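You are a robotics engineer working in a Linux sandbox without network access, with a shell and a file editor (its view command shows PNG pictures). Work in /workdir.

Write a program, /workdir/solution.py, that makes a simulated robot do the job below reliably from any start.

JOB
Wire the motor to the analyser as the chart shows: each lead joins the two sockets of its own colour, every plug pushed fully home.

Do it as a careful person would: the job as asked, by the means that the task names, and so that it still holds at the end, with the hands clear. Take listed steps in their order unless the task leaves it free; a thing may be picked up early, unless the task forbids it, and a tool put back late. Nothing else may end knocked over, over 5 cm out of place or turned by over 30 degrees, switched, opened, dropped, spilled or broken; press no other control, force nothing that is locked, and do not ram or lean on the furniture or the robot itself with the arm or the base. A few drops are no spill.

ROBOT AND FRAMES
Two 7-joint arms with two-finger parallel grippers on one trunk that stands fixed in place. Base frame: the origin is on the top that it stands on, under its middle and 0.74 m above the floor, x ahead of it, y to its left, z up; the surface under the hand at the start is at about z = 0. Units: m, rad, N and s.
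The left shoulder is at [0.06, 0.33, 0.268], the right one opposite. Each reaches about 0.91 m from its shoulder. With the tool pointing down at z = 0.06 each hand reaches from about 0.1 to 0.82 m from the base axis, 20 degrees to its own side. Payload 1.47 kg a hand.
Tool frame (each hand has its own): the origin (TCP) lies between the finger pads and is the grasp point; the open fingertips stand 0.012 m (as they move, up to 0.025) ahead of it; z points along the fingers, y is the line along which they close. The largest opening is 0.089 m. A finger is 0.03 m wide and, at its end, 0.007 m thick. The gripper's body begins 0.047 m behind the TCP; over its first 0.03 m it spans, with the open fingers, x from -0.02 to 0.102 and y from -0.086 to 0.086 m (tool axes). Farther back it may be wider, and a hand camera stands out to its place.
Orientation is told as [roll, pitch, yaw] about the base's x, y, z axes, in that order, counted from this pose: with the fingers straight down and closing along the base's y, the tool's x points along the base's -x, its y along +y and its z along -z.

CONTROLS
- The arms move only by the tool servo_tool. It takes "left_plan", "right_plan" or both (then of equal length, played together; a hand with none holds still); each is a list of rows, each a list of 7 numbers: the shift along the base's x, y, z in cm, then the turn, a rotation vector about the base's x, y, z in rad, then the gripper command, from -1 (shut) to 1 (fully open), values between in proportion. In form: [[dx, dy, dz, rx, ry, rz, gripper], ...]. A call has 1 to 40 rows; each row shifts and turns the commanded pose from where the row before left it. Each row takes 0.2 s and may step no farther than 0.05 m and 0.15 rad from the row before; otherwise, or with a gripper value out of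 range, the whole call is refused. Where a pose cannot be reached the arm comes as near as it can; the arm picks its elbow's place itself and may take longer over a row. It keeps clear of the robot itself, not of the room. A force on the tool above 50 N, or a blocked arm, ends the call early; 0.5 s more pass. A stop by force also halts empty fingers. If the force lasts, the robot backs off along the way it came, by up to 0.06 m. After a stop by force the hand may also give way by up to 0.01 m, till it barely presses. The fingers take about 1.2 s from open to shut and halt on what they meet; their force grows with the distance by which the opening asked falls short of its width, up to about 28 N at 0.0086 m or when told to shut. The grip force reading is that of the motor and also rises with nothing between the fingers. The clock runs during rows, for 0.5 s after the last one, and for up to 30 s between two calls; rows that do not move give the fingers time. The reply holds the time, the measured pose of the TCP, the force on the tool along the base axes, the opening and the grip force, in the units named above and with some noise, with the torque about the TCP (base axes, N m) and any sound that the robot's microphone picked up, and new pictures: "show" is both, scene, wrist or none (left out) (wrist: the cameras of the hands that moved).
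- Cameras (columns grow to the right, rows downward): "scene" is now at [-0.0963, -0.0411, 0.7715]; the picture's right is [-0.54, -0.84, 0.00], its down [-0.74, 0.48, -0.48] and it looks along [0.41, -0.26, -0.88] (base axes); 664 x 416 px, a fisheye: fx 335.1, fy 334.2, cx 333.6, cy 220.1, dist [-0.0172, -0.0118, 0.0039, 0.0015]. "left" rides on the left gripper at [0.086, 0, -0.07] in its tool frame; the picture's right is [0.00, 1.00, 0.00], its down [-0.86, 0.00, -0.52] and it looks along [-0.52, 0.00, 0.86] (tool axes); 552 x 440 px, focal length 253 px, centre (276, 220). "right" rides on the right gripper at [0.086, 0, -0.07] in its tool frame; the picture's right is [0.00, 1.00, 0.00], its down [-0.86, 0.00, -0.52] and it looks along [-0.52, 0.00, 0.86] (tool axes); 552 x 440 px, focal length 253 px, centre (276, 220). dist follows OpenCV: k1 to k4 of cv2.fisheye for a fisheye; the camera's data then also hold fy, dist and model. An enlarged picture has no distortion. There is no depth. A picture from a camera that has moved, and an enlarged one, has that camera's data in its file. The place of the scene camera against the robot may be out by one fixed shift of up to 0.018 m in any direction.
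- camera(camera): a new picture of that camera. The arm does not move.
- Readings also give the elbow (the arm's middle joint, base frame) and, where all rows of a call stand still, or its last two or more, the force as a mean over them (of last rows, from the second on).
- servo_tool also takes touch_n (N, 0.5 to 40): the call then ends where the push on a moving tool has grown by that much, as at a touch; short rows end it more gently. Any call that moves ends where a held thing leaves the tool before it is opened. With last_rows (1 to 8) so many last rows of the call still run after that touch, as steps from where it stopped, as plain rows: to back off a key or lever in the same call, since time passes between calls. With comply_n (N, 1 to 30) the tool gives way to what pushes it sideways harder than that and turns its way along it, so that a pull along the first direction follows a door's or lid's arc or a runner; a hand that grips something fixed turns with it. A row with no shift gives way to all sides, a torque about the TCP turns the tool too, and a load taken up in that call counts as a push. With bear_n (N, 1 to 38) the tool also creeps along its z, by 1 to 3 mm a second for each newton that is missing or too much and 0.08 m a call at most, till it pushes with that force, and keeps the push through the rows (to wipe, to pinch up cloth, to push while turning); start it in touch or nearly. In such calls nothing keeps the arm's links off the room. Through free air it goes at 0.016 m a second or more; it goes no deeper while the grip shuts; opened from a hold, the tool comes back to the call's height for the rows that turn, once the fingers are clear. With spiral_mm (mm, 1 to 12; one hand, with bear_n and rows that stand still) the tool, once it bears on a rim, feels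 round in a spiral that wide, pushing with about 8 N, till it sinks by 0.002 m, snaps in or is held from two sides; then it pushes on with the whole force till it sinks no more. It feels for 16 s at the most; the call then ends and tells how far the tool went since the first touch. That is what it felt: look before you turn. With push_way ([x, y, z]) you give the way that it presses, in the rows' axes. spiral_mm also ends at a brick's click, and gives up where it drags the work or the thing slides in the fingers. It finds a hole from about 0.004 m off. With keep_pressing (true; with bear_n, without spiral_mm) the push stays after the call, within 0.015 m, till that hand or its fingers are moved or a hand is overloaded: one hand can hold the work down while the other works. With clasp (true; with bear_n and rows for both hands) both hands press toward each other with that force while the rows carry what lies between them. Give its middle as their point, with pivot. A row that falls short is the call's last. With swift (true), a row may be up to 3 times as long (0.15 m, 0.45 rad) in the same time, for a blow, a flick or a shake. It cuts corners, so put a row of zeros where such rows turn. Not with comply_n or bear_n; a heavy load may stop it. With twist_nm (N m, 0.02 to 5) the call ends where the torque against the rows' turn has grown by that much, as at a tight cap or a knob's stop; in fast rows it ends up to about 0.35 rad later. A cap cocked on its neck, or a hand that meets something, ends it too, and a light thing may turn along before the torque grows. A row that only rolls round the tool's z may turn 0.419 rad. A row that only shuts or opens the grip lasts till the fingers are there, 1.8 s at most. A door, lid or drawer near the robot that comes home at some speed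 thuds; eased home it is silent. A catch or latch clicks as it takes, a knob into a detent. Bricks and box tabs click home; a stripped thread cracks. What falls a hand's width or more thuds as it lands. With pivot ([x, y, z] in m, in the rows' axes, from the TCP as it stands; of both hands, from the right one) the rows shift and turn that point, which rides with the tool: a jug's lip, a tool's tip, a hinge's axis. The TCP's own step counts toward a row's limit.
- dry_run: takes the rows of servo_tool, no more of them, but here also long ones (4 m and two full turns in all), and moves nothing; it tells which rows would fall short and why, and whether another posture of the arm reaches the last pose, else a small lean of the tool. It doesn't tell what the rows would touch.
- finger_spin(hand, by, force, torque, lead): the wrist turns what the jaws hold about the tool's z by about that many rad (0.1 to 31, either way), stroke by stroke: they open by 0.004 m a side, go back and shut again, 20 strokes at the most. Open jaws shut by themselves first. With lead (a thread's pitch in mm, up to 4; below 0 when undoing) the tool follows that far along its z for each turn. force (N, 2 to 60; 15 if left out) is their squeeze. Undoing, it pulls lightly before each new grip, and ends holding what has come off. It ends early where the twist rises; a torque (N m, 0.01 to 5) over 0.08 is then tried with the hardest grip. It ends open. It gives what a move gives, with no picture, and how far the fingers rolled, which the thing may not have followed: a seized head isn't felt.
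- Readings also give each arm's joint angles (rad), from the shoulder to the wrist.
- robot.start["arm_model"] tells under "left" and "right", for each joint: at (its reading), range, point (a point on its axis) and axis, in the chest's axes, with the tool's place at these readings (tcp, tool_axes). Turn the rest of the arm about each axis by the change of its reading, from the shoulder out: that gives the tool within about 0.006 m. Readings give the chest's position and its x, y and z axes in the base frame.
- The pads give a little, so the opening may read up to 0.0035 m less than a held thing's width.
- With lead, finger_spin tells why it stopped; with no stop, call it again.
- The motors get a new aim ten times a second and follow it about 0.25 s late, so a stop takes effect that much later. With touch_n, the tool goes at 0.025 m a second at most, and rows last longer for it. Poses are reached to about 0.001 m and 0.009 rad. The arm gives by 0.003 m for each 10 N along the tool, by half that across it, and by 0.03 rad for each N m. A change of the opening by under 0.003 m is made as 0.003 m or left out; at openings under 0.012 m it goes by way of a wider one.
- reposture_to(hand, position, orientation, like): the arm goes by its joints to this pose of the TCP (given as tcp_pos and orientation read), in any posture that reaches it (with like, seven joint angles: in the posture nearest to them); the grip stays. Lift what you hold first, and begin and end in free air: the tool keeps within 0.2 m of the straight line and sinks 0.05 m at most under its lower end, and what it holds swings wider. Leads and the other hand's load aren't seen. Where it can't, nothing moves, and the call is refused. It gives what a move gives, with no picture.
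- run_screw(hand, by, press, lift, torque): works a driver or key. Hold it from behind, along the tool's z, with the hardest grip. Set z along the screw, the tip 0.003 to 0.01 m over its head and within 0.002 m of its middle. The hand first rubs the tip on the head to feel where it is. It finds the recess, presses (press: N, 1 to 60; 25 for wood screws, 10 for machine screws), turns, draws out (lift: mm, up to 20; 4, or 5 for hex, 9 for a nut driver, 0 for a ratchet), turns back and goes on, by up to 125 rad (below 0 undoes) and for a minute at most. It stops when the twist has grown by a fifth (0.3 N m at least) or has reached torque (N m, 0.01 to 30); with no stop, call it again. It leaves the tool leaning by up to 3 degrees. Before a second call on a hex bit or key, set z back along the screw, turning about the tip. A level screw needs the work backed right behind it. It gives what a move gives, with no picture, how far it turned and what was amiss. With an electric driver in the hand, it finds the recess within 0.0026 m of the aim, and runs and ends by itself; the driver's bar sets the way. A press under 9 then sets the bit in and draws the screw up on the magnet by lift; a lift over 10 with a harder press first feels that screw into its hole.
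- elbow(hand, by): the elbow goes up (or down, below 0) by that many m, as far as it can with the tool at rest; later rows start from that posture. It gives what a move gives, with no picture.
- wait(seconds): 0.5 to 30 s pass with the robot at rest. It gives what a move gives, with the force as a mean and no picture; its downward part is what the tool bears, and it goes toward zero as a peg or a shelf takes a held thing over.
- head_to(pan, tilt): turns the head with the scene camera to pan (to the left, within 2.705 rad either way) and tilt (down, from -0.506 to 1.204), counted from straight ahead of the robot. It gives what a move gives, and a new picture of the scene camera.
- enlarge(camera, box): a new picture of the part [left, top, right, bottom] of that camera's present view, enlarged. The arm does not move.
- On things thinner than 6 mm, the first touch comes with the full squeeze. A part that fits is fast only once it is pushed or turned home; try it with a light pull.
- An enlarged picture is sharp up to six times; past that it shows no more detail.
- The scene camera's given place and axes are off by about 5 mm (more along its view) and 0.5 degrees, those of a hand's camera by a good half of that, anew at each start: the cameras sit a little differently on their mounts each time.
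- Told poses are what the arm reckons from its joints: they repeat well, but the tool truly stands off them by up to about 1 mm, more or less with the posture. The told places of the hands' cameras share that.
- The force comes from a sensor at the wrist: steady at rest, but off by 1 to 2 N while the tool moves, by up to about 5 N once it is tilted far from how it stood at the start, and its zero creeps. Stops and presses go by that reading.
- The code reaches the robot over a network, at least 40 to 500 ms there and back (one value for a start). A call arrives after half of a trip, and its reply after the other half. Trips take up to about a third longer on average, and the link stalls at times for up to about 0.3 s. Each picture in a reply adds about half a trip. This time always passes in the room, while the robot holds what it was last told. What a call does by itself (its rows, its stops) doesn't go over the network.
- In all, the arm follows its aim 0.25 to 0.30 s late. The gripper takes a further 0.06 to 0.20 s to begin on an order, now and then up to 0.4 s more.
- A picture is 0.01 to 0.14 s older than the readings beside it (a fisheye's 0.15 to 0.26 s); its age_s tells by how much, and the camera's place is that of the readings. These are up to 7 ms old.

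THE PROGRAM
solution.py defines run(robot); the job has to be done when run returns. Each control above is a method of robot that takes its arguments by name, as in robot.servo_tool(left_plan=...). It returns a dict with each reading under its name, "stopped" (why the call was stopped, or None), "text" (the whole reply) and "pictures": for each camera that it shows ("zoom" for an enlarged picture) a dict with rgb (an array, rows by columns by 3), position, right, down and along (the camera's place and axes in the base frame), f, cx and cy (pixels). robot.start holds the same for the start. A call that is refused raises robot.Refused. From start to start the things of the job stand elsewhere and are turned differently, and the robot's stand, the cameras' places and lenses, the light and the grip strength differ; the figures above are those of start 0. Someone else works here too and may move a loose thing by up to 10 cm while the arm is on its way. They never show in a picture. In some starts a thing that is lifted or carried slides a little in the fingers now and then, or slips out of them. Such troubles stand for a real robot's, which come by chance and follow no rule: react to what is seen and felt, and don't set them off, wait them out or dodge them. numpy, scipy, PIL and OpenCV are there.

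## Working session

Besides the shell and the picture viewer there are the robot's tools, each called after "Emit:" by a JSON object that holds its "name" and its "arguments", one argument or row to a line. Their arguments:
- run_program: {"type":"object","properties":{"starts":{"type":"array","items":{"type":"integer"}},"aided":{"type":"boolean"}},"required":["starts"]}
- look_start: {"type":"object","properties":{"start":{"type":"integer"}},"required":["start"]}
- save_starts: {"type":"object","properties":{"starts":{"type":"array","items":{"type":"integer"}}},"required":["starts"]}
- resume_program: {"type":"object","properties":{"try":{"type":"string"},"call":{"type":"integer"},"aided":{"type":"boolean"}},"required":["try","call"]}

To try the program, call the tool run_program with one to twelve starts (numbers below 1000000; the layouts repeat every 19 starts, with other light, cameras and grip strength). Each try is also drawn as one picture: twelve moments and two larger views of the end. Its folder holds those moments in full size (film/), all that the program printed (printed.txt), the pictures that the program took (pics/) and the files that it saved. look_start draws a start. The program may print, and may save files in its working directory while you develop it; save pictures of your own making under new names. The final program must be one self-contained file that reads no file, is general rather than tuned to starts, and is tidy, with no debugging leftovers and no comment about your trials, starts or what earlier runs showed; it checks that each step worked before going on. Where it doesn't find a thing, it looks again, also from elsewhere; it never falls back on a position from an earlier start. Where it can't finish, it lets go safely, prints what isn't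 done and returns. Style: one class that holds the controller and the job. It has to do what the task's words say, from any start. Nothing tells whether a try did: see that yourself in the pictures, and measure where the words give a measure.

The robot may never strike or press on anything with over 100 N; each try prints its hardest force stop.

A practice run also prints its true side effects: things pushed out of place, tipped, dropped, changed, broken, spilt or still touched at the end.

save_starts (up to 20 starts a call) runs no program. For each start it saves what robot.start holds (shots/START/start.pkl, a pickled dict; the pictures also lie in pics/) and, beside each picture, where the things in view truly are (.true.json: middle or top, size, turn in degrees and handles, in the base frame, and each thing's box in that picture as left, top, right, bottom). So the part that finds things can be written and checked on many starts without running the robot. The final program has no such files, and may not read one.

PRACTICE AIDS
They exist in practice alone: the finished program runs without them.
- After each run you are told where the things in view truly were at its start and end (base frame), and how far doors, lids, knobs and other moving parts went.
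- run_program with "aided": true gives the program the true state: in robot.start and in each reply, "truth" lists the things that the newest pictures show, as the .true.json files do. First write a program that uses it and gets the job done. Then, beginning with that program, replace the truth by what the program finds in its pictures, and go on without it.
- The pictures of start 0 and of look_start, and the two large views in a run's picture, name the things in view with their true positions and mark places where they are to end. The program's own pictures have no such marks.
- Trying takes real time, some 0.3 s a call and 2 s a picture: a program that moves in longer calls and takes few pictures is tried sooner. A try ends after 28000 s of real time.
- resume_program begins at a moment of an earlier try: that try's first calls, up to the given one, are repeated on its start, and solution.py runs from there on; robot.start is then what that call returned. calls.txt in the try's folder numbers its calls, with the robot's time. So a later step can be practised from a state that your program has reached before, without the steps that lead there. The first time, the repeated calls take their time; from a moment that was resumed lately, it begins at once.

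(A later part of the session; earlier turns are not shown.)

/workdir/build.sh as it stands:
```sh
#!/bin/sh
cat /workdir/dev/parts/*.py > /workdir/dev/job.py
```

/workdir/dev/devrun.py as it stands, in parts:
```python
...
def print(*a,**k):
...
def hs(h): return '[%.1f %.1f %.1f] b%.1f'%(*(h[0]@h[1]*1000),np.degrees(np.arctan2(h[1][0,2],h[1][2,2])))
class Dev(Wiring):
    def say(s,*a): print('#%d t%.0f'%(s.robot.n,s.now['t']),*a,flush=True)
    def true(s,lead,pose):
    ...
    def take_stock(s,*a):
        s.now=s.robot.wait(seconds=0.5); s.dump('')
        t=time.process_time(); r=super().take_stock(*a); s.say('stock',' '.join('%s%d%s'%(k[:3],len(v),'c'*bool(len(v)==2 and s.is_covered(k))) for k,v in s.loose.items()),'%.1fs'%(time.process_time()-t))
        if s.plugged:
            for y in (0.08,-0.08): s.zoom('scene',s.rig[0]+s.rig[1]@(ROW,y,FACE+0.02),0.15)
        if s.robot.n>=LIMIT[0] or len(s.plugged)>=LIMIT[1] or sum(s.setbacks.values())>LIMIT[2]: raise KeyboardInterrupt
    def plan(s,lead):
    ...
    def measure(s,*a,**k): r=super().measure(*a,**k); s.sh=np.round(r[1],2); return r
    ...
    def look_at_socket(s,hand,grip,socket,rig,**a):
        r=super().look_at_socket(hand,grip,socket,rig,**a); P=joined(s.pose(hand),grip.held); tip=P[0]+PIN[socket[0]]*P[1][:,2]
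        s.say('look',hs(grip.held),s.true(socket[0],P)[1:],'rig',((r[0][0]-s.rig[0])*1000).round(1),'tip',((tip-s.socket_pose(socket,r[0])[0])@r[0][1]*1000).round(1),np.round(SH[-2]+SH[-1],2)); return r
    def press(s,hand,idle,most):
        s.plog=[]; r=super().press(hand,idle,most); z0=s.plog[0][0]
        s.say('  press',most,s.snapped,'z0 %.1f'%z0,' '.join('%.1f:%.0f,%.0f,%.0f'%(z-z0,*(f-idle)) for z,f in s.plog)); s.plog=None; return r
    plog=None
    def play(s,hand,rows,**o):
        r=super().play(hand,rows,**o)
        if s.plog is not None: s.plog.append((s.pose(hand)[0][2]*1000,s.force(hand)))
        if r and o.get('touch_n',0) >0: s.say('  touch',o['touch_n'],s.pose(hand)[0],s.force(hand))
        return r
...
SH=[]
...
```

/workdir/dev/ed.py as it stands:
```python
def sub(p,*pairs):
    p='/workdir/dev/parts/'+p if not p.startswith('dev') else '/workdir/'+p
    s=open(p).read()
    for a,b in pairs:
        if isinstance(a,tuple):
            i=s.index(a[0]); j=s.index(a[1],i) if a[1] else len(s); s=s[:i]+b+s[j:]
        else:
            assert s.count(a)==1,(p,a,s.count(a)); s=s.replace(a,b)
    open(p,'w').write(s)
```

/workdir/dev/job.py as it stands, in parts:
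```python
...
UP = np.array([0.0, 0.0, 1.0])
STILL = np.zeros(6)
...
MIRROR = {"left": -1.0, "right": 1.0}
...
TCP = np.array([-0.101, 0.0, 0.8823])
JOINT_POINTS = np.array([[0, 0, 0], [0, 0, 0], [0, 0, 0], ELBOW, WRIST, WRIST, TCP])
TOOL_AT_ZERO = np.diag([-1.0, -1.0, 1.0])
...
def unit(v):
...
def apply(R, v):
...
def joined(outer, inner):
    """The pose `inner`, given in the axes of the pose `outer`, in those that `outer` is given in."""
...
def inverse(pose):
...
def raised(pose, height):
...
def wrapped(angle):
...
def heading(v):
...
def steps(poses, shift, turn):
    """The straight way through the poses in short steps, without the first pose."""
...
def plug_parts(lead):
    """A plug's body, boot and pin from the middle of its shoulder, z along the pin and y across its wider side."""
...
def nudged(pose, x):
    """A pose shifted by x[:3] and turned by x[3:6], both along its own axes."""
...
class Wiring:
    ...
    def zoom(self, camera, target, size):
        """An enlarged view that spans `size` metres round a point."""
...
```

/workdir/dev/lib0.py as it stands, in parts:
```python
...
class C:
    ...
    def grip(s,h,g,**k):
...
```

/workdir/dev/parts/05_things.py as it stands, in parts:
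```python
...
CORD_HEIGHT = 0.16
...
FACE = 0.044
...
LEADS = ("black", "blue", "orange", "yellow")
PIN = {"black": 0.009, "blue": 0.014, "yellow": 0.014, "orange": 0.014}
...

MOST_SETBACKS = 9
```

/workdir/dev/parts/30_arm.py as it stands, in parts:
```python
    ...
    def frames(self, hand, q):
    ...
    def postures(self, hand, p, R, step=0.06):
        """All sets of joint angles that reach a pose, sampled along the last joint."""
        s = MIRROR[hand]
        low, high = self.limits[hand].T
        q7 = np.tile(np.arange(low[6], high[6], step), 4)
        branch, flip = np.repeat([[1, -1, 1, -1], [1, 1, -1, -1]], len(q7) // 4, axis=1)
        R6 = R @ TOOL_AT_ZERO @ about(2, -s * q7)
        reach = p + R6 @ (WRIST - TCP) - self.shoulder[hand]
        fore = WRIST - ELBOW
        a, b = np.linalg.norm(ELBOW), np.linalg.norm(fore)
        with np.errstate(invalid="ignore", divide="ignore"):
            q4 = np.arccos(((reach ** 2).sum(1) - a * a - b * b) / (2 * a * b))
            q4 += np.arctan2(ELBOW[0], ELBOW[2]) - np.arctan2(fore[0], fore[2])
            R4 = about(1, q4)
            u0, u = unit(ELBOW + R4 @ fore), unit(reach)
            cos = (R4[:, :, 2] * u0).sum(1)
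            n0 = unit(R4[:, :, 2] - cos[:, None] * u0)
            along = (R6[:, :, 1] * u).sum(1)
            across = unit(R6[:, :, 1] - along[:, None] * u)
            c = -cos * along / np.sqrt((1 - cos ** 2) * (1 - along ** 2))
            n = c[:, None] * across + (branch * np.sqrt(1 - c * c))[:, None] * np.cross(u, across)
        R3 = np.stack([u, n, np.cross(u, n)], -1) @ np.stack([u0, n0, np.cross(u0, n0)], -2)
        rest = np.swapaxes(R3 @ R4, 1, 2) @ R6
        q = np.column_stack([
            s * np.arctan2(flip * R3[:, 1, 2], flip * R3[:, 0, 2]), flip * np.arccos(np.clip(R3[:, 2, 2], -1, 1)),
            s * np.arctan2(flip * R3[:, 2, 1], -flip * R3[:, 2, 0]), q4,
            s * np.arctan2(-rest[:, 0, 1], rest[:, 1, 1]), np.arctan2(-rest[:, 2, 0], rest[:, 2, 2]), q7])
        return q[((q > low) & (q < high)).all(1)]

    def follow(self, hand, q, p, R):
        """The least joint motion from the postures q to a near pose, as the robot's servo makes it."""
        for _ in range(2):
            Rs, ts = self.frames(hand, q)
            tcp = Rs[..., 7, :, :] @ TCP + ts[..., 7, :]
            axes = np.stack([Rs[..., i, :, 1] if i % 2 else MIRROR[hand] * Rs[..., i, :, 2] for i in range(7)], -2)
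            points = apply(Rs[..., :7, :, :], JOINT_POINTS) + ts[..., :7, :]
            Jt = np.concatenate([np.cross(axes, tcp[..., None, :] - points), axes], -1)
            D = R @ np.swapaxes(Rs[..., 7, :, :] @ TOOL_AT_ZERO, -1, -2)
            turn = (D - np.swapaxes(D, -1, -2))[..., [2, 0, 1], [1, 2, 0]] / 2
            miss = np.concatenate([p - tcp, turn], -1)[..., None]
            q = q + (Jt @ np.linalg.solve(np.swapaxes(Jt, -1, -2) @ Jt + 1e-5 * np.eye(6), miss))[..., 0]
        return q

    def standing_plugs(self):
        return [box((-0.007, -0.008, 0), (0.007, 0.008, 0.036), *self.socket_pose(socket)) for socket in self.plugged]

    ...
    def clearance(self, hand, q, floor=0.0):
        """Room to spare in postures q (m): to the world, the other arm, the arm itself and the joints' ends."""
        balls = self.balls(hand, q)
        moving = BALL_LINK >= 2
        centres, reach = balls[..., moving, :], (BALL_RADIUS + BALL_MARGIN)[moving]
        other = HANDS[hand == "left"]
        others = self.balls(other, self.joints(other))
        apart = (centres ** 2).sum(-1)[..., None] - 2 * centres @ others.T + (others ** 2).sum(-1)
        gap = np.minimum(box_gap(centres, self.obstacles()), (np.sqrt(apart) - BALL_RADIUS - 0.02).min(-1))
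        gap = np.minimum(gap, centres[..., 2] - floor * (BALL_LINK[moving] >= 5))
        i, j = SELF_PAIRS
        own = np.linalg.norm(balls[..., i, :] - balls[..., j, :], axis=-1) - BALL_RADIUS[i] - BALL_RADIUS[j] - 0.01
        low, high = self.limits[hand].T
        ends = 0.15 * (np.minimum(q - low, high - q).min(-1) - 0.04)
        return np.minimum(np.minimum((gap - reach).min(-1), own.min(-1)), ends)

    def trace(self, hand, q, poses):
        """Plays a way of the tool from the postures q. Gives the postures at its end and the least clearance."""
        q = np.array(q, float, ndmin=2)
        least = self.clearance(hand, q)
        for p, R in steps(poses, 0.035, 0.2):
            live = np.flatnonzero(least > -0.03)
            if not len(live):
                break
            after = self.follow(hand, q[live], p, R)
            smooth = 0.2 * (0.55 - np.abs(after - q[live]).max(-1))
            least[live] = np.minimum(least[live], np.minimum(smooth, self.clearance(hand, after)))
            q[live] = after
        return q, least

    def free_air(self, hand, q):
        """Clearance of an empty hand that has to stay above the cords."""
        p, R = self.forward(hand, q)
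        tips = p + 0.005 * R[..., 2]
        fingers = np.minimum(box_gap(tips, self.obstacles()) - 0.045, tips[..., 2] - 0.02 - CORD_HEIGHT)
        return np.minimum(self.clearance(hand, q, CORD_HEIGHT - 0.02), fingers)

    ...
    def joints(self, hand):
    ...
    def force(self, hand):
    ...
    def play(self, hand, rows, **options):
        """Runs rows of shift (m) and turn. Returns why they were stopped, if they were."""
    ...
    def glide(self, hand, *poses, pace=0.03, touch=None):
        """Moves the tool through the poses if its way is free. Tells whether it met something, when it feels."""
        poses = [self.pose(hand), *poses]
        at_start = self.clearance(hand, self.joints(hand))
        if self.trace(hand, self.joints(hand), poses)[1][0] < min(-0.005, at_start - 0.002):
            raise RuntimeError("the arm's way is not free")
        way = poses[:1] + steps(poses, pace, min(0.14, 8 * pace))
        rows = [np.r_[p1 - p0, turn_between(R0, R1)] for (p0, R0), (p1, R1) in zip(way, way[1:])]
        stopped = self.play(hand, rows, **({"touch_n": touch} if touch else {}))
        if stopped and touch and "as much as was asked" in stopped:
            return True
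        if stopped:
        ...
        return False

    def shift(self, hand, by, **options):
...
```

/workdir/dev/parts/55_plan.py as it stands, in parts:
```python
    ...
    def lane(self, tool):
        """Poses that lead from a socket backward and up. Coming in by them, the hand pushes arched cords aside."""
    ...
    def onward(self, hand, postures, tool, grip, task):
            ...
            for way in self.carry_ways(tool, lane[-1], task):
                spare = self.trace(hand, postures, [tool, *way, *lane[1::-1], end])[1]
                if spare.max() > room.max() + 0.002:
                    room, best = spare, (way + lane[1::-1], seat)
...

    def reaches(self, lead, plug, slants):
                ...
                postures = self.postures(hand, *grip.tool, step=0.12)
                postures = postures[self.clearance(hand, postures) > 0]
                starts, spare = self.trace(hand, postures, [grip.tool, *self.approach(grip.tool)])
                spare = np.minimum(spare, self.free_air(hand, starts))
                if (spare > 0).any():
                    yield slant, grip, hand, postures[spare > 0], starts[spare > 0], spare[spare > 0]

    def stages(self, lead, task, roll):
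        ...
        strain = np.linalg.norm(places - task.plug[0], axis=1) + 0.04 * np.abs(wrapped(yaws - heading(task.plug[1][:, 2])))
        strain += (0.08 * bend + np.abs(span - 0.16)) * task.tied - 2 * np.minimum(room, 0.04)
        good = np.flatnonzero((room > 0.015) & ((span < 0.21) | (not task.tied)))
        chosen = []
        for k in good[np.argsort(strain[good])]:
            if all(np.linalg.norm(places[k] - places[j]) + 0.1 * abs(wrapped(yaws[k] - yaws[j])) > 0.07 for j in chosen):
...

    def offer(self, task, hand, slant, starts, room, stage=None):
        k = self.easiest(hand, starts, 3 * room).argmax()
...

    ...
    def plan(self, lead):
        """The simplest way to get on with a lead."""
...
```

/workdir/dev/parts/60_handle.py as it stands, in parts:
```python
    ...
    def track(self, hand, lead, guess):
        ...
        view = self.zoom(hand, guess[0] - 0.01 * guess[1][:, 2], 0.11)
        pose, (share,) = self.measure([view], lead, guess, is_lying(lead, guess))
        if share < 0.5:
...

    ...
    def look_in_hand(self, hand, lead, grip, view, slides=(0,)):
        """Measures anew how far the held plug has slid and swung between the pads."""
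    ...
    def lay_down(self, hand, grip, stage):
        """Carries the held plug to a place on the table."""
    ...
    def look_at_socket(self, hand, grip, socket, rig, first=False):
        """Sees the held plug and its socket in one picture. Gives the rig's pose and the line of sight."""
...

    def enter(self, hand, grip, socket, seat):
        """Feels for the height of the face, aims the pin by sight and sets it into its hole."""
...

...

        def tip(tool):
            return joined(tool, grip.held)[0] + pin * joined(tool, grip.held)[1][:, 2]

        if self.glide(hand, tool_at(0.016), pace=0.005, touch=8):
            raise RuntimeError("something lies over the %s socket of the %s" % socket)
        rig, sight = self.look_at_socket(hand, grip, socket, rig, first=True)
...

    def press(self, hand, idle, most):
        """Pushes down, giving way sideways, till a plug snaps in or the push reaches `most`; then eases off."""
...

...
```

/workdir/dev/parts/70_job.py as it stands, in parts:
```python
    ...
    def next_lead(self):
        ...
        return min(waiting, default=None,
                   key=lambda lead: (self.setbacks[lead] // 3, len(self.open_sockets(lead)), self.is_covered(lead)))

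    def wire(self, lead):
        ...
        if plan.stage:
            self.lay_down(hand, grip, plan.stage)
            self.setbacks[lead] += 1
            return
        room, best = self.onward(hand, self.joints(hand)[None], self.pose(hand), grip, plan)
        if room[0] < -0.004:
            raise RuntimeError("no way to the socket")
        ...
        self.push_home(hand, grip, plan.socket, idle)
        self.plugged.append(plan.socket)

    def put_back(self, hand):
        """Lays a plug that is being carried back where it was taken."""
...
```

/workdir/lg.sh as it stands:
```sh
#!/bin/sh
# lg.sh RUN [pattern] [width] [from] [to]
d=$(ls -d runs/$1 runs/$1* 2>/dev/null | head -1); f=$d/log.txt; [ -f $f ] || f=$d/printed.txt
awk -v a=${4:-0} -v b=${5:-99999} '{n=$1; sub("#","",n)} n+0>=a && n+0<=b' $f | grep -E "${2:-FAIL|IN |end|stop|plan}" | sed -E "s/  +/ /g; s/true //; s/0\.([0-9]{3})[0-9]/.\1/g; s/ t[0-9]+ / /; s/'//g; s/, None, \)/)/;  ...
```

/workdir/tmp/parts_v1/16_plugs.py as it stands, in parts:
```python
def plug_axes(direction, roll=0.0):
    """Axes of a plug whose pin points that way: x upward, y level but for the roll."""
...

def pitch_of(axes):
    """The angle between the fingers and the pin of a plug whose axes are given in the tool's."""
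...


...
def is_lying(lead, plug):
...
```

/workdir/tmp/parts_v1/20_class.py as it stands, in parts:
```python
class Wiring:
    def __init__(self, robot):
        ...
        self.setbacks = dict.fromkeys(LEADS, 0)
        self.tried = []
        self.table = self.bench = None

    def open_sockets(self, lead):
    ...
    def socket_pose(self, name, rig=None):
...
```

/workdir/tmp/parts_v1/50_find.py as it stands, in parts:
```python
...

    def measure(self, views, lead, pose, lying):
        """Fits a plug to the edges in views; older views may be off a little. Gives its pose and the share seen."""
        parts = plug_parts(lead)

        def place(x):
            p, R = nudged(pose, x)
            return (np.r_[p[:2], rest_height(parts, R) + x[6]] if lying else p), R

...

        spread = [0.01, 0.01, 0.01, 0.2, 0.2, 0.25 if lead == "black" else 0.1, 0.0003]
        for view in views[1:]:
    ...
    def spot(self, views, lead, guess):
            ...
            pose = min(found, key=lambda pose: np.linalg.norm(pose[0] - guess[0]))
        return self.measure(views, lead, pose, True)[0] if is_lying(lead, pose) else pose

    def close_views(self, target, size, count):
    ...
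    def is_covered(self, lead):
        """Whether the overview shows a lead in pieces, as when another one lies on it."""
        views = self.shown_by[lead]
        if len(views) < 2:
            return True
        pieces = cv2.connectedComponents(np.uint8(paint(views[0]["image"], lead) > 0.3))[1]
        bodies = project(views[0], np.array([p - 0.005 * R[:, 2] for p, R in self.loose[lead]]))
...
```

```bash
cd /workdir; grep -l spiral runs/*/calls.txt 2>/dev/null | head; grep -l spiral dev/*.py tmp/*.py 2>/dev/null | head; ls runs | tail -30 | tr '\n' ' '; cat dev/data.py | head -60; ./lg.sh 024_start38 'look|touch|press|IN|FAIL|gripped' 170 | head -40
```

```text
007_start19 008_start19 009_start19 010_start19 011_start19 012_start19 013_start20 013_start21 013_start22 013_start23 014_start20 014_start21 014_start22 014_start26 015_start26 016_start13 017_start13 018_start13 019_start13 020_start13 021_start13 022_start0 022_start1 022_start13 023_start38 023_start39 023_start51 024_start38 024_start39 024_start51 import sys,pickle,json,time,types,glob,os; sys.path[:0]=['/workdir/dev','/workdir']
from job import *
import job
from mont import mont
np.set_printoptions(precision=4,suppress=True,linewidth=200)
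def W(s=0): return Wiring(types.SimpleNamespace(Refused=KeyError,start=pickle.load(open(f'/workdir/shots/{s%19}/start.pkl','rb'))))
def truth(s): return json.load(open(f'/workdir/shots/{s%19}/pics/000_scene.true.json'))['things']
def load(f,cam='scene'):
    p=json.load(open(f[:-4]+'.json')); p={k:(np.array(v) if isinstance(v,list) else v) for k,v in p.items()}
    p['rgb']=cv2.imread(f)[...,::-1].copy()
    v=dict(p,camera=cam,axes=np.column_stack([p['right'],p['down'],p['along']]),image=np.float32(p['rgb'])/255,mount=np.eye(3))
    if cam!='scene':
        c,s=np.cos(0.5435),np.sin(0.5435)
        v['mount']=v['axes']@np.array([[0,1,0],[-c,0,-s],[-s,0,c]]); v['tcp']=v['position']-v['mount']@CAMERA_PLACE; v['width']=0.03
    return v
def thaw(v): return dict(v,image=levelled(v['rgb']))
def draw(view,items,scale=1,crop=None,reach=None):
    im=cv2.resize(view['rgb'][...,::-1],None,fx=scale,fy=scale,interpolation=cv2.INTER_CUBIC); allp=[]
    for parts,pose in items:
        pts,n,k=outline(view,parts,pose); uv=project(view,pts@pose[1].T+pose[0])*scale; allp.append(uv)
        for u in uv:
            if np.abs(u).max()<1e4: cv2.circle(im,(int(u[0]),int(u[1])),1,(255,0,255),-1)
        if reach:
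            _,_,f,st,_=edges(view,parts,pose,reach)
            for u,a in zip(f*scale,st):
                if a>0.3: cv2.circle(im,(int(u[0]),int(u[1])),1,(255,255,0),-1)
    if crop:
        c=np.vstack(allp).mean(0); im=cv2.getRectSubPix(im,(crop,crop),(float(c[0]),float(c[1])))
    return im
def why(w,hand,q,floor=0.0):
    "name of the tightest constraint for one posture"
    b=w.balls(hand,q); mv=BALL_LINK>=2; c=b[mv]; r=(BALL_RADIUS+BALL_MARGIN)[mv]; L=BALL_LINK[mv]; out={}
    names=['post']*3+['wall']*(len(w.room)-4)+['chart']+['rig']*3+['plug']*9
    for n,bx in zip(names,w.obstacles()):
        g=box_gap(c,[bx])-r; out['%s%d'%(n,L[g.argmin()])]=min(g.min(),out.get('%s%d'%(n,L[g.argmin()]),1))
    o=HANDS[hand=='left']; ob=w.balls(o,w.joints(o)); out['arm']=(np.linalg.norm(c[:,None]-ob,axis=-1)-BALL_RADIUS-0.02-r[:,None]).min()
    g=c[:,2]-r; out['table%d'%L[g.argmin()]]=g.min()
    i,j=SELF_PAIRS; out['self']=(np.linalg.norm(b[i]-b[j],axis=-1)-BALL_RADIUS[i]-BALL_RADIUS[j]-0.01).min()
    lo,hi=w.limits[hand].T; e=np.minimum(q-lo,hi-q); out['q%d'%(e.argmin()+1)]=0.15*(e.min()-0.04)
    k=min(out,key=out.get); return k,out[k]
def whyway(w,hand,q,poses):
    worst=(why(w,hand,q),0); S=steps(poses,0.035,0.2)
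    for n,(p,R) in enumerate(S):
        a=w.follow(hand,q,p,R); c=why(w,hand,a); sm=0.2*(0.55-np.abs(a-q).max()); q=a
        if sm<c[1]: c=('jump',sm)
        if c[1]<worst[0][1]: worst=(c,(n+1)/len(S))
        if c[1]<-0.03: break
    return '%s:%.0f@%.1f'%(worst[0][0],worst[0][1]*1000,worst[1])
def rundir(run): return sorted(glob.glob('/workdir/runs/%s*'%run))[0]
def picfile(run,n):
    d=rundir(run); calls=[int(l.split()[0]) for l in open(d+'/calls.txt') if l.split()[3] in('head_to','camera','enlarge')]
    fs=[f for f in sorted(glob.glob(d+'/pics/*.png'),key=lambda f:int(os.path.basename(f).split('_')[0])) if '/000_' not in f]
    return dict(zip(calls[::-1],fs[::-1]))[n]
def V(run,n):
    v=pickle.load(open('%s/v%04d.pkl'%(rundir(run),n),'rb')); v['rgb']=cv2.imread(picfile(run,n))[...,::-1].copy(); return thaw(v)
def S(run,n):
    st,now=pickle.load(open('%s/s%04d.pkl'%(rundir(run),n),'rb')); w=Wiring.__new__(Wiring); w.__dict__.update(st); w.now=now; w.bench=None; return w
#35 gripped w.012 [-19.5 0.0 13.4] b90.1 [ .256 -.146 .026]
#38 touch 6 [ .195 -.202 0.029 ] [-0.1 -0.3 2.8]
#57 FAIL the arms way is not free [wire, fetch, settle, glide]
#78 gripped w.012 [-19.3 0.0 13.2] b89.0 [ .196 -.198 .026]
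#78 FAIL the arms way is not free [wire, lay_down, carry, glide]
#100 touch 7 [ .237 -.198 .031] [0. 0.3 0.3]
#102 touch 7 [ .239 -.200 0.029 ] [-0.1 0. 2.9]
#104 touch 7 [ .238 -.201 0.029 ] [0.7 0.1 2.8]
#106 touch 7 [ .238 -0.201 .029] [0.6 0. 3.3]
#106 FAIL the fingers do not get beside the blue plug [wire, fetch, settle]
#126 gripped w.012 [-19.9 0.0 30.4] b41.1 [.215 .115 .028]
#130 look [-20.0 0.7 31.2] b41.9 err [ 0.6 -1.2 0.6] yaw-1 tilt85 rig [ 4.7 -0.1 1. ] tip [-3.6 -0.5 13.6] [0.15 0.12 0.67 0.69]
#132 touch 4 [.353 .012 .089] [ 0. -0.5 1. ]
#135 look [-20.0 0.6 30.9] b42.4 err [ 1.6 -1. 0. ] yaw-1 tilt86 rig [ 4.8 -0.1 0.9] tip [-1.6 -0.1 2.1] [0.3 0.45 0.77 0.72]
#137 look [-20.0 0.8 30.7] b42.9 err [ 1.4 -0.8 0.7] yaw-1 tilt86 rig [4.8 0. 0.8] tip [-1.7 -0.3 2.9] [0.3 0.48 0.79 0.77]
#139 look [-20.0 0.9 30.4] b43.4 err [ 2. -1.2 0.8] yaw-1 tilt87 rig [ 4.8 -0.1 1. ] tip [-1.2 -0.3 1.8] [0.28 0.48 0.77 0.73]
#140 touch 7 [.361 .012 .084] [-0.6 -0.3 2.2]
#149 press 10 False z0 84.4 0.0:-1,1,3 -2.7:-1,0,2 -2.9:-1,0,3 -3.0:-1,1,6 -3.2:-2,1,8 -3.4:-1,-0,9 -4.5:-0,-0,10 -4.8:-1,0,12 -4.7,-2,3
#160 press 30 True z0 84.1 0.0:-1,-2,2 -0.1:-1,-0,5 -0.1:-1,0,8 -0.4:-1,-0,11 -0.5:-1,-0,12 -1.3:-2,0,14 -5.3:-1,-1,8 -5.3,-3,2
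#162 IN (orange, motor) | err [-1.1 0.4 0. ] yaw-1 tilt89
#182 gripped w.012 [-20.5 0.0 29.0] b41.6 [.207 .130 .028]
#187 look [-20.6 -0.0 29.4] b42.3 err [ 1.3 -0.6 0.3] yaw-30 tilt87 rig [2.5 0.5 0.2] tip [-0.7 -0.8 15.1] [0.19 0.18 0.61 0.44]
#189 touch 4 [ .346 -.169 .087] [-0.4 -0.6 1.2]
#192 look [-20.6 -0.1 28.9] b42.8 err [0.6 0.1 0.4] yaw-30 tilt88 rig [1.2 1.8 0.4] tip [-0.2 -0.6 2.9] [0.47 0.5 0.72 0.6 ]
#194 look [-20.7 -0.4 29.1] b43.3 err [ 0.4 -0. 0.5] yaw-29 tilt88 rig [1.1 2. 0.5] tip [0.2 0.2 3. ] [0.52 0.53 0.73 0.65]
#196 look [-20.8 -0.3 28.8] b43.7 err [1.3 0.1 0.1] yaw-29 tilt89 rig [1.1 1.8 0.5] tip [-0.9 -0.4 2.6] [0.53 0.59 0.73 0.65]
#197 touch 7 [ .357 -.170 .081] [ 0.4 -1.6 -2.4]
#206 press 10 False z0 81.5 0.0,0,0 -0.2:-0,0,3 -1.4:-0,0,3 -1.7:-0,1,4 -1.9,-0,5 -2.4:-1,2,7 -2.7,1,9 -3.1,2,10 -3.1,-1,4
#218 press 30 True z0 82.3 0.0:-0,-0,2 -0.1:-1,1,6 -0.3:-1,2,8 -0.4:-1,1,10 -0.7:-1,2,11 -0.9:-0,2,12 -1.3:-0,2,14 -5.6:-0,1,9 -5.6,-5,0
#220 IN (orange, analyser) | err [-1.6 -0.6 0. ] yaw-29 tilt90
#240 gripped w.012 [-17.5 0.0 30.1] b30.8 [.215 .248 .027]
#245 look [-17.6 1.4 26.7] b31.0 err [ 2.3 -1.1 0.9] yaw1 tilt82 rig [ 3.6 -1.5 1.8] tip [-2.6 1. 18. ] [0.11 0.11 0.61 0.65]
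#247 touch 4 [.351 .041 .085] [-1.5 -1.9 3.1]
#250 look [-17.7 1.2 27.3] b31.1 err [ 2.2 -1.9 0.5] yaw0 tilt82 rig [ 4.8 -1.8 2.2] tip [-2.9 0.6 1.3] [0.34 0.26 0.58 0.6 ]
#252 look [-17.8 1.2 27.3] b31.2 err [ 1.2 -1.6 0.5] yaw0 tilt82 rig [ 5. -1.7 2.1] tip [-4. -0.4 1.4] [0.33 0.33 0.58 0.59]
#254 look [-17.8 1.2 27.4] b31.3 err [ 1.5 -1.3 0.5] yaw0 tilt82 rig [ 4.9 -1.8 2.1] tip [-3.6 0.2 1.4] [0.33 0.3 0.58 0.6 ]
#255 touch 7 [.358 .042 .084] [-2. -2.2 2.9]
#260 press 10 False z0 84.8 0.0:-1,-1,3 0.0:-1,-2,5 0.0:-2,-0,7 -0.1:-3,-2,11 -0.2:-1,1,3
#263 look [-17.9 1.5 27.2] b31.6 err [ 1.4 -1.1 0.8] yaw0 tilt82 rig [ 4.7 -1.7 2.1] tip [-2.5 0.3 0.7] [0.31 0.35 0.59 0.6 ]
#264 touch 7 [.359 .041 .085] [-1.6 -2.1 3.1]
```

```bash
cd /workdir; sed -n 138,142p runs/024_start38/calls.txt | cut -c1-250; cp solution.py tmp/solution_dev.py
cat > solution.py <<'EOF'
import sys; sys.path.insert(0,'/workdir/dev')
import numpy as np
np.set_printoptions(precision=4,suppress=True,linewidth=200)
def run(robot):
    r=robot.wait(seconds=0.5)
    hand=min(('left','right'),key=lambda h:r[h+'_width'])
    p0=np.array(r[hand+'_tcp_pos'])
    def tr(r):
        return [(np.round(t['centre'],4).tolist(),t['yaw'],t['tilt']) for t in r['truth'] if (t['name'].startswith('orange') and 'plug' in t['name'] and t['centre'][2]>0.04) or t['name']=='motor test rig']
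    def go(p):
        d=(p-np.array(robot.wait(seconds=0.5)[hand+'_tcp_pos']))*100
        return robot.servo_tool(**{hand+'_plan':[[*(d/4),0,0,0,-1]]*4},show='wrist')
    print(hand,p0,tr(robot.camera(camera=hand)))
    for off in ((0.003,0.002),(-0.002,-0.003),(0.0045,0),(0,0)):
        r=go(p0+(*off,0)); 
        r=robot.servo_tool(**{hand+'_plan':[[0,0,0,0,0,0,-1]]*3},bear_n=9,spiral_mm=6,push_way=[0,0,-1],show='wrist')
        print(off,'t',r['t'],r['stopped'],(np.array(r[hand+'_tcp_pos'])-p0)*1000,r[hand+'_ft_force'],tr(r))
        print([l for l in r['text'].split('\n') if not l.startswith(('left_','right_','chest','head','t:'))][:4])
        p=np.array(r[hand+'_tcp_pos']); r=go(np.r_[p[:2],p0[2]+0.001]); print('  up',tr(r))
EOF
```

```text
138 283.9 s servo_tool
139 284.2 s enlarge
140 288.2 s servo_tool
141 289.7 s servo_tool
142 291.1 s servo_tool
```

Emit:
{"name": "resume_program", "arguments": {
  "try": "024_start38",
  "call": 139,
  "aided": true
}}

```text
start 38: the program ran to its end; ended at 370 s after 22 calls; force stops 0; side effects: c lead is still touched; picture: runs/025_start38/film.png
truly, at the start (base frame, m): blue phase lead middle [0.315, -0.232, 0.004]; blue phase plug middle [0.255, -0.146, 0.006], turned 81.0 degrees; blue phase plug middle [0.248, -0.187, 0.006], turned 81.0 degrees; yellow phase lead middle [0.308, 0.246, 0.003]; yellow phase plug middle [0.211, 0.294, 0.006], turned 75.0 degrees; yellow phase plug middle [0.2, 0.253, 0.006], turned 75.0 degrees; orange phase lead middle [0.301, 0.138, 0.003]; orange phase plug middle [0.194, 0.155, 0.006], turned 92.0 degrees; orange phase plug middle [0.196, 0.113, 0.006], turned 92.0 degrees; sensor lead middle [0.254, -0.234, 0.003]; sensor plug middle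 [0.153, -0.196, 0.006], turned 102.0 degrees; sensor plug middle [0.161, -0.237, 0.006], turned 102.0 degrees; motor test rig middle [0.375, -0.053, 0.027], turned -91.0 degrees; wiring chart middle [0.613, -0.073, 0.133], turned -101.0 degrees
truly, at the end (base frame, m): blue phase lead middle [0.25, -0.281, 0.005]; blue phase plug middle [0.189, -0.203, 0.007], turned 85.0 degrees; blue phase plug middle [0.238, -0.197, 0.007], turned 35.0 degrees; yellow phase lead middle [0.308, 0.246, 0.003]; yellow phase plug middle [0.211, 0.294, 0.006], turned 75.0 degrees; yellow phase plug middle [0.2, 0.253, 0.006], turned 75.0 degrees; orange phase lead middle [0.322, 0.083, 0.04]; orange phase plug middle [0.193, 0.129, 0.006], turned 81.0 degrees; orange phase plug middle [0.355, 0.011, 0.076], turned -90.0 degrees; sensor lead middle [0.253, -0.235, 0.003]; sensor plug middle [0.15, -0.194, 0.006], turned 95.0 degrees; sensor plug middle [0.161, -0.237, 0.006], turned 101.0 degrees; motor test rig middle [0.375, -0.053, 0.027], turned -91.0 degrees; wiring chart middle [0.613, -0.073, 0.133], turned -101.0 degrees
left [0.3617 0.0124 0.0912] [([0.34, 0.013, 0.07], -91.0, 3), ([0.375, -0.053, 0.027], -91.0, 0)]
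(0.003, 0.002) t 306.7 None [ 3.6 -3.6 -6.5] [2.5, 0.8, 7.8] [([0.346, 0.009, 0.067], -90.0, 15), ([0.375, -0.053, 0.027], -91.0, 0)]
["left joints allow a turn about the tool's z of: [4.538, -2.793]", 'the left tool went since the first touch: [0.0003, -0.0054, -0.0039]']
  up [([0.343, 0.009, 0.072], -90.0, 15), ([0.375, -0.053, 0.027], -91.0, 0)]
(-0.002, -0.003) t 330.9 None [-7.3 -0.7 -8.2] [-0.5, -4.9, 7.7] [([0.336, 0.012, 0.066], -90.0, 23), ([0.375, -0.053, 0.027], -91.0, 0)]
["left joints allow a turn about the tool's z of: [4.538, -2.793]", 'the left tool went since the first touch: [-0.0059, 0.0025, -0.0015]']
  up [([0.336, 0.015, 0.072], -90.0, 23), ([0.375, -0.053, 0.027], -91.0, 0)]
(0.0045, 0) t 344.3 stopped in row 3 (left hand): it sank and bears again, or is held from two sides; the commanded pose is now the measured one [ 12.1   0.7 -19.2] [0.2, -0.3, 1.5] [([0.356, 0.014, 0.055], -90.0, 23), ([0.375, -0.053, 0.027], -91.0, 0)]
["left joints allow a turn about the tool's z of: [4.538, -2.793]", 'the left tool went since the first touch: [0.0076, 0.0005, -0.0106]', 'stopped in row 3 (left hand): it sank and bears again, or is held from two sides; the commanded pose is now the measured one']
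  up [([0.355, 0.013, 0.076], -90.0, 23), ([0.375, -0.053, 0.027], -91.0, 0)]
(0, 0) t 366.8 stopped in row 3 (left hand): it sank and bears again, or is held from two sides; the commanded pose is now the measured one [ 12.   -1.5 -19.3] [-0.1, -0.6, 1.5] [([0.355, 0.011, 0.055], -90.0, 23), ([0.375, -0.053, 0.027], -91.0, 0)]
["left joints allow a turn about the tool's z of: [4.538, -2.793]", 'the left tool went since the first touch: [0.0115, -0.0021, -0.0107]', 'stopped in row 3 (left hand): it sank and bears again, or is held from two sides; the commanded pose is now the measured one']
  up [([0.355, 0.011, 0.075], -90.0, 23), ([0.375, -0.053, 0.027], -91.0, 0)]
```

```bash
cd /workdir; cp tmp/solution_dev.py solution.py; cp -r dev/parts tmp/parts_v2
cat > tmp/e1.py <<'EOF'
import sys; sys.path.insert(0,'/workdir/dev')
from ed import sub
sub('30_arm.py',
(('    def follow(self','    def standing_plugs'),'''    def jacobian(self, hand, q):
        """The tool's pose in postures q, and how each joint shifts and turns it."""
        Rs, ts = self.frames(hand, q)
        tcp = Rs[..., 7, :, :] @ TCP + ts[..., 7, :]
        axes = np.stack([Rs[..., i, :, 1] if i % 2 else MIRROR[hand] * Rs[..., i, :, 2] for i in range(7)], -2)
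        points = apply(Rs[..., :7, :, :], JOINT_POINTS) + ts[..., :7, :]
        return tcp, Rs[..., 7, :, :] @ TOOL_AT_ZERO, np.concatenate([np.cross(axes, tcp[..., None, :] - points), axes], -1)

    def follow(self, hand, q, p, R):
        """The least joint motion from the postures q to a near pose, as the robot's servo makes it."""
        for _ in range(2):
            tcp, axes, Jt = self.jacobian(hand, q)
            D = R @ np.swapaxes(axes, -1, -2)
            turn = (D - np.swapaxes(D, -1, -2))[..., [2, 0, 1], [1, 2, 0]] / 2
            miss = np.concatenate([p - tcp, turn], -1)[..., None]
            q = q + (Jt @ np.linalg.solve(np.swapaxes(Jt, -1, -2) @ Jt + 1e-5 * np.eye(6), miss))[..., 0]
        return q

    def play_left(self, hand, q):
        """How far postures are from the joints' ends, on the scale of a clearance."""
        low, high = self.limits[hand].T
        return 0.15 * (np.minimum(q - low, high - q).min(-1) - 0.04)

    def deftness(self, hand, q):
        """How far postures are from those in which the tool cannot move every way, on the scale of a clearance."""
        Jt = self.jacobian(hand, q)[2] * (1, 1, 1, 0.2, 0.2, 0.2)
        weakest = np.sqrt(np.abs(np.linalg.eigvalsh(np.swapaxes(Jt, -1, -2) @ Jt)[..., 0]))
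        return np.minimum(0.4 * (weakest - 0.035), self.play_left(hand, q) - 0.006)

'''),
('''(m): to the world, the other arm, the arm itself and the joints' ends."""''','''(m): to the world, the other arm and the arm itself."""'''),
('''        low, high = self.limits[hand].T
        ends = 0.15 * (np.minimum(q - low, high - q).min(-1) - 0.04)
        return np.minimum(np.minimum((gap - reach).min(-1), own.min(-1)), ends)
''','''        return np.minimum((gap - reach).min(-1), own.min(-1))
'''),
(('    def trace(self','    def free_air'),'''    def trace(self, hand, q, poses, leeway=0.0):
        """Plays a way of the tool from the postures q. Gives the postures at its end and the least room on it.

        Joints that come near their ends or have to race count as a lack of room, less the leeway.
        """
        q = np.array(q, float, ndmin=2)
        least = self.clearance(hand, q)
        for p, R in steps(poses, 0.035, 0.2):
            live = np.flatnonzero(least > -0.03)
            if not len(live):
                break
            after = self.follow(hand, q[live], p, R)
            ease = np.minimum(0.2 * (0.55 - np.abs(after - q[live]).max(-1)), self.play_left(hand, after))
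            least[live] = np.minimum(least[live], np.minimum(ease + leeway, self.clearance(hand, after)))
            q[live] = after
        return q, least

'''),
('''        return np.minimum(self.clearance(hand, q, CORD_HEIGHT - 0.02), fingers)''','''        return np.min([self.clearance(hand, q, CORD_HEIGHT - 0.02), fingers, self.play_left(hand, q)], 0)'''),
('''self.joints(hand), poses)[1][0] < min(-0.005, at_start - 0.002)''','''self.joints(hand), poses, leeway=0.06)[1][0] < min(-0.008, at_start - 0.002)'''),
)
sub('50_find.py',
('''    def measure(self, views, lead, pose, lying):''','''    def measure(self, views, lead, pose, lying, pitch=0.2):'''),
('''        parts = plug_parts(lead)

        def place(x):
            p, R = nudged(pose, x)
''','''        parts, level = plug_parts(lead), plug_axes(pose[1][:, 2])

        def place(x):
            p, R = nudged((pose[0], level), x)
            R = R @ level.T @ pose[1]
'''),
('0.01, 0.2, 0.2, 0.25','0.01, 0.2, pitch, 0.25'),
('''        return self.measure(views, lead, pose, True)[0] if is_lying(lead, pose) else pose
''','''        if is_lying(lead, pose):
            pose = self.measure(views, lead, pose, True)[0]
            if abs(pose[1][2, 2]) < 0.055:
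                pose = self.measure(views, lead, (pose[0], flattened(pose[1])), True, pitch=0.001)[0]
        return pose
'''),
('''        if len(views) < 2:
            return True
''','''        if len(views) < 2:
            return len(views) < len(self.open_sockets(lead))
'''),
)
sub('16_plugs.py',
('def pitch_of','''def flattened(axes):
    """A plug's axes with its pin brought level."""
    return plug_axes(unit(axes[:, 2] * (1, 1, 0))) @ plug_axes(axes[:, 2]).T @ axes


def pitch_of'''))
sub('60_handle.py',
('guess, is_lying(lead, guess))','guess, is_lying(lead, guess), pitch=0.015)'),
(('    def enter(self','    def press('),'''    def pin_tip(self, hand, grip, lead):
        p, R = joined(self.pose(hand), grip.held)
        return p + PIN[lead] * R[:, 2]

    def peck(self, hand, place, depth):
        """Lifts the pin, brings the tool over a place and pushes down till it bears. Gives the force in free air."""
        R = self.pose(hand)[1]
        self.glide(hand, raised(self.pose(hand), 0.003), (place + 0.003 * UP, R), pace=0.003)
        for _ in range(3):
            miss = (place - self.pose(hand)[0]) * (1, 1, 0)
            if np.linalg.norm(miss) > 0.0003:
                self.shift(hand, miss)
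        self.play(hand, [STILL] * 2)
        idle = self.force(hand)
        self.shift(hand, -(depth + 0.003) * UP, pace=0.0007, touch=5)
        self.press(hand, idle, 6)
        return idle

    def enter(self, hand, grip, socket, seat):
        """Stands the pin on the face beside its hole, sees the way from there, and feels for the hole."""
        lead, rig, self.snapped = socket[0], self.rig, False
        place = joined(inverse(rig), seat)

        def tool_at(gap, across=0.0):
            return joined(joined(rig, (place[0] + (across, 0, PIN[lead] + gap), place[1])), inverse(grip.held))

        if self.glide(hand, tool_at(0.016), pace=0.005, touch=8):
            raise RuntimeError("something lies over the %s socket of the %s" % socket)
        rig, _ = self.look_at_socket(hand, grip, socket, rig, first=True)
        self.glide(hand, tool_at(0.012, -0.01), tool_at(0.004, -0.01), pace=0.003)
        self.peck(hand, tool_at(0.002, -0.01)[0], 0.004)
        rig, sight = self.look_at_socket(hand, grip, socket, rig)
        face = self.pin_tip(hand, grip, lead)[2]
        if abs(face - FACE) > 0.0045:
            raise RuntimeError("the pin does not meet the rig's face")
        for across in DITHER:
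            tip, hole = self.pin_tip(hand, grip, lead), self.socket_pose(socket, rig)[0]
            way = hole + sight * (tip - hole)[2] / sight[2] + across * rig[1][:, 0] - tip
            bearing = self.pose(hand)[0]
            idle = self.peck(hand, bearing + way, PIN[lead] - 0.003)
            sunk = (bearing - self.pose(hand)[0])[2]
            rig, sight = self.look_at_socket(hand, grip, socket, rig)
            if sunk > 0.0008:
                self.press(hand, idle, 13)
                self.look_in_hand(hand, lead, grip, self.zoom(hand, hole + 0.02 * UP, 0.12))
                if self.snapped or min((bearing - self.pose(hand)[0])[2], face - self.pin_tip(hand, grip, lead)[2]) > 0.0025:
                    return idle
                self.peck(hand, bearing - 0.005 * rig[1][:, 0], 0.004)
                rig, sight = self.look_at_socket(hand, grip, socket, rig)
        raise RuntimeError("the %s plug does not find its socket" % lead)

'''))
sub('05_things.py',('AMPLE =','''
# How far across the row from where a hole is seen the pin is tried, one after the other.
DITHER = (0, 0.0013, -0.0013, 0.0026, -0.0026, 0.0039, -0.0039, 0.0006, -0.0006)

AMPLE ='''),('MOST_SETBACKS = 9','MOST_SETBACKS = 15'))
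sub('20_class.py',('        self.tried = []\n','        self.tried = []\n        self.staged = {lead: [] for lead in LEADS}\n'))
sub('55_plan.py',
('''                spare = self.trace(hand, postures, [tool, *way, *lane[1::-1], end])[1]
''','''                seated, spare = self.trace(hand, postures, [tool, *way, *lane[1::-1], end])
                spare = np.minimum(spare, self.deftness(hand, seated))
'''),
('''                postures = postures[self.clearance(hand, postures) > 0]
''','''                postures = postures[np.minimum(self.clearance(hand, postures), self.deftness(hand, postures)) > 0]
'''),
('''                spare = np.minimum(spare, self.free_air(hand, starts))
''','''                spare = np.min([spare, self.free_air(hand, starts), self.deftness(hand, postures)], 0)
'''),
(('        chosen = []\n','    def offer'),'''        chosen = [(p, heading(R[:, 2])) for p, R in self.staged[lead]]
        for k in good[np.argsort(strain[good])]:
            if all(np.linalg.norm(places[k] - p) + 0.1 * abs(wrapped(yaws[k] - yaw)) > 0.06 for p, yaw in chosen):
                chosen.append((places[k], yaws[k]))
                yield places[k], axes[k]

'''),
('''        strain += (0.08 * bend + np.abs(span - 0.16)) * task.tied - 2 * np.minimum(room, 0.04)''',
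'''        strain += (0.25 * bend + 2 * np.abs(span - 0.175)) * task.tied - 2 * np.minimum(room, 0.04)'''),
)
sub('70_job.py',
('''                   key=lambda lead: (self.setbacks[lead] // 3, len(self.open_sockets(lead)), self.is_covered(lead)))''',
'''                   key=lambda lead: self.setbacks[lead] // 3 + 1.1 * (len(self.open_sockets(lead)) + self.is_covered(lead)))'''),
('''            self.lay_down(hand, grip, plan.stage)
''','''            self.staged[lead].append(plan.stage)
            self.lay_down(hand, grip, plan.stage)
'''),
('''        self.plugged.append(plan.socket)
''','''        self.plugged.append(plan.socket)
        self.staged[lead].clear()
'''),
('if room[0] < -0.004:','if room[0] < -0.012:'),
)
sub('dev/devrun.py',
(("        s.say('look',hs","    def press("),'''        hole=s.socket_pose(socket,r[0])[0]; way=hole+r[1]*(tip-hole)[2]/r[1][2]-tip
        s.say('look',hs(grip.held),s.true(socket[0],P)[1:],'z%.1f'%((tip[2]-FACE)*1000),'way',(way@r[0][1]*1000)[:2].round(1),'blind',((s.socket_pose(socket)[0]-tip)@r[0][1]*1000)[:2].round(1),np.round(SH[-2]+SH[-1],2)); return r
'''),
("        if s.plugged:\n            for y in","        if 0:\n            for y in"),
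("if r and o.get('touch_n',0) >0:","if r and o.get('touch_n',0) >5:"),
)
EOF
python3 tmp/e1.py; ./build.sh; cat solution.py; time python3 tmp/t12.py $(seq 0 18) 2>&1 | cut -c1-220
```

```text
import sys; sys.path.insert(0,'/workdir/dev')
import devrun
def run(robot): devrun.go(robot)
0 bla irD35/5 | blu irS90/10 | ora ilD43/4 | yel ilD35/7 4s
1 bla irD35/12 | blu orD35/12 | ora ilD35/8 | yel ilD35/6 0s
2 bla irS90/10 | blu orD43/3 | ora ilS-90/9 | yel ilD35/12 3s
3 bla irD35/12 | blu irD35/12 | ora ilS90/0 | yel ilD43/9 20s
4 bla irD35/12 | blu irD43/5 | ora olD35/12 | yel ilD35/6 1s
5 bla irD35/12 | blu irS90/10 | ora ilS90/3 | yel ilS70/10 15s
6 bla irD35/12 | blu irD35/12 | ora ilD35/12 | yel ilS90/8 18s
7 bla irD35/12 | blu irS70/7 | ora orD43/9 | yel ilS-90/9 19s
8 bla irS-90/9 | blu orD43/0 | ora olD43/1 | yel ilD43/0 3s
9 bla irD35/12 | blu irD43/10 | ora ilS90/10 | yel ilD35/6 2s
10 bla irD43/4 | blu orD43/7 | ora olD43/9 | yel ilD35/12 1s
11 bla irD43/1 | blu irS90/8 | ora irD35/9 | yel ilD43/6 2s
12 bla irD35/12 | blu irS90/10 | ora ilD35/12 | yel ilD28/5 2s
13 bla irD35/12 | blu irD35/12 | ora olD35/12 | yel ilD35/6 0s
14 bla irD35/12 | blu irS70/10 | ora ilS70/10 | yel ilD35/7 11s
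15 bla irD35/8 | blu irD43/2 | ora ilS90/10 | yel ilD35/7 3s
16 bla irD35/11 | blu orD43/6 | ora irD35/8 | yel ilD43/4 2s
17 bla irD35/12 | blu irD43/12 | ora ilD43/1 | yel ilD28/3 4s
18 bla irD35/12 | blu orD43/6 | ora ilD43/0 | yel ilD35/10 2s
real	1m51.927s
user	1m51.942s
sys	0m0.088s
```

```bash
cd /workdir; cat > tmp/e2.py <<'EOF'
import sys; sys.path.insert(0,'/workdir/dev')
from ed import sub
sub('60_handle.py',
(('    def pin_tip(self','    def peck'),''),
('''        if self.glide(hand, tool_at(0.016)''','''        def tip(tool):
            p, R = joined(tool, grip.held)
            return p + PIN[lead] * R[:, 2]

        if self.glide(hand, tool_at(0.016)'''),
(('''        rig, sight = self.look_at_socket(hand, grip, socket, rig)
        face =''','''        raise RuntimeError("the %s plug does not find'''),'''        bearing = self.pose(hand)
        for across in DITHER:
            rig, sight = self.look_at_socket(hand, grip, socket, rig)
            start, hole = tip(bearing), self.socket_pose(socket, rig)[0]
            if abs(start[2] - FACE) > 0.0045:
                raise RuntimeError("the pin does not meet the rig's face")
            way = hole + sight * (start - hole)[2] / sight[2] + across * rig[1][:, 0] - start
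            idle = self.peck(hand, bearing[0] + way, PIN[lead] - 0.003)
            if self.pose(hand)[0][2] < bearing[0][2] - 0.0008:
                self.press(hand, idle, 13)
            if self.pose(hand)[0][2] < bearing[0][2] - 0.0025:
                self.look_in_hand(hand, lead, grip, self.zoom(hand, hole + 0.02 * UP, 0.12))
                if self.snapped or tip(self.pose(hand))[2] < start[2] - 0.002:
                    return idle
'''))
sub('dev/devrun.py',("    plog=None\n","""    def peck(s,hand,place,depth):
        r=super().peck(hand,place,depth); s.say('peck',((s.pose(hand)[0]-place)*1000).round(1)); return r
    plog=None
"""),("        s.say('  press'","        if most>6: s.say('  press'"))
EOF
python3 tmp/e2.py; ./build.sh
```

```text
(no output)
```

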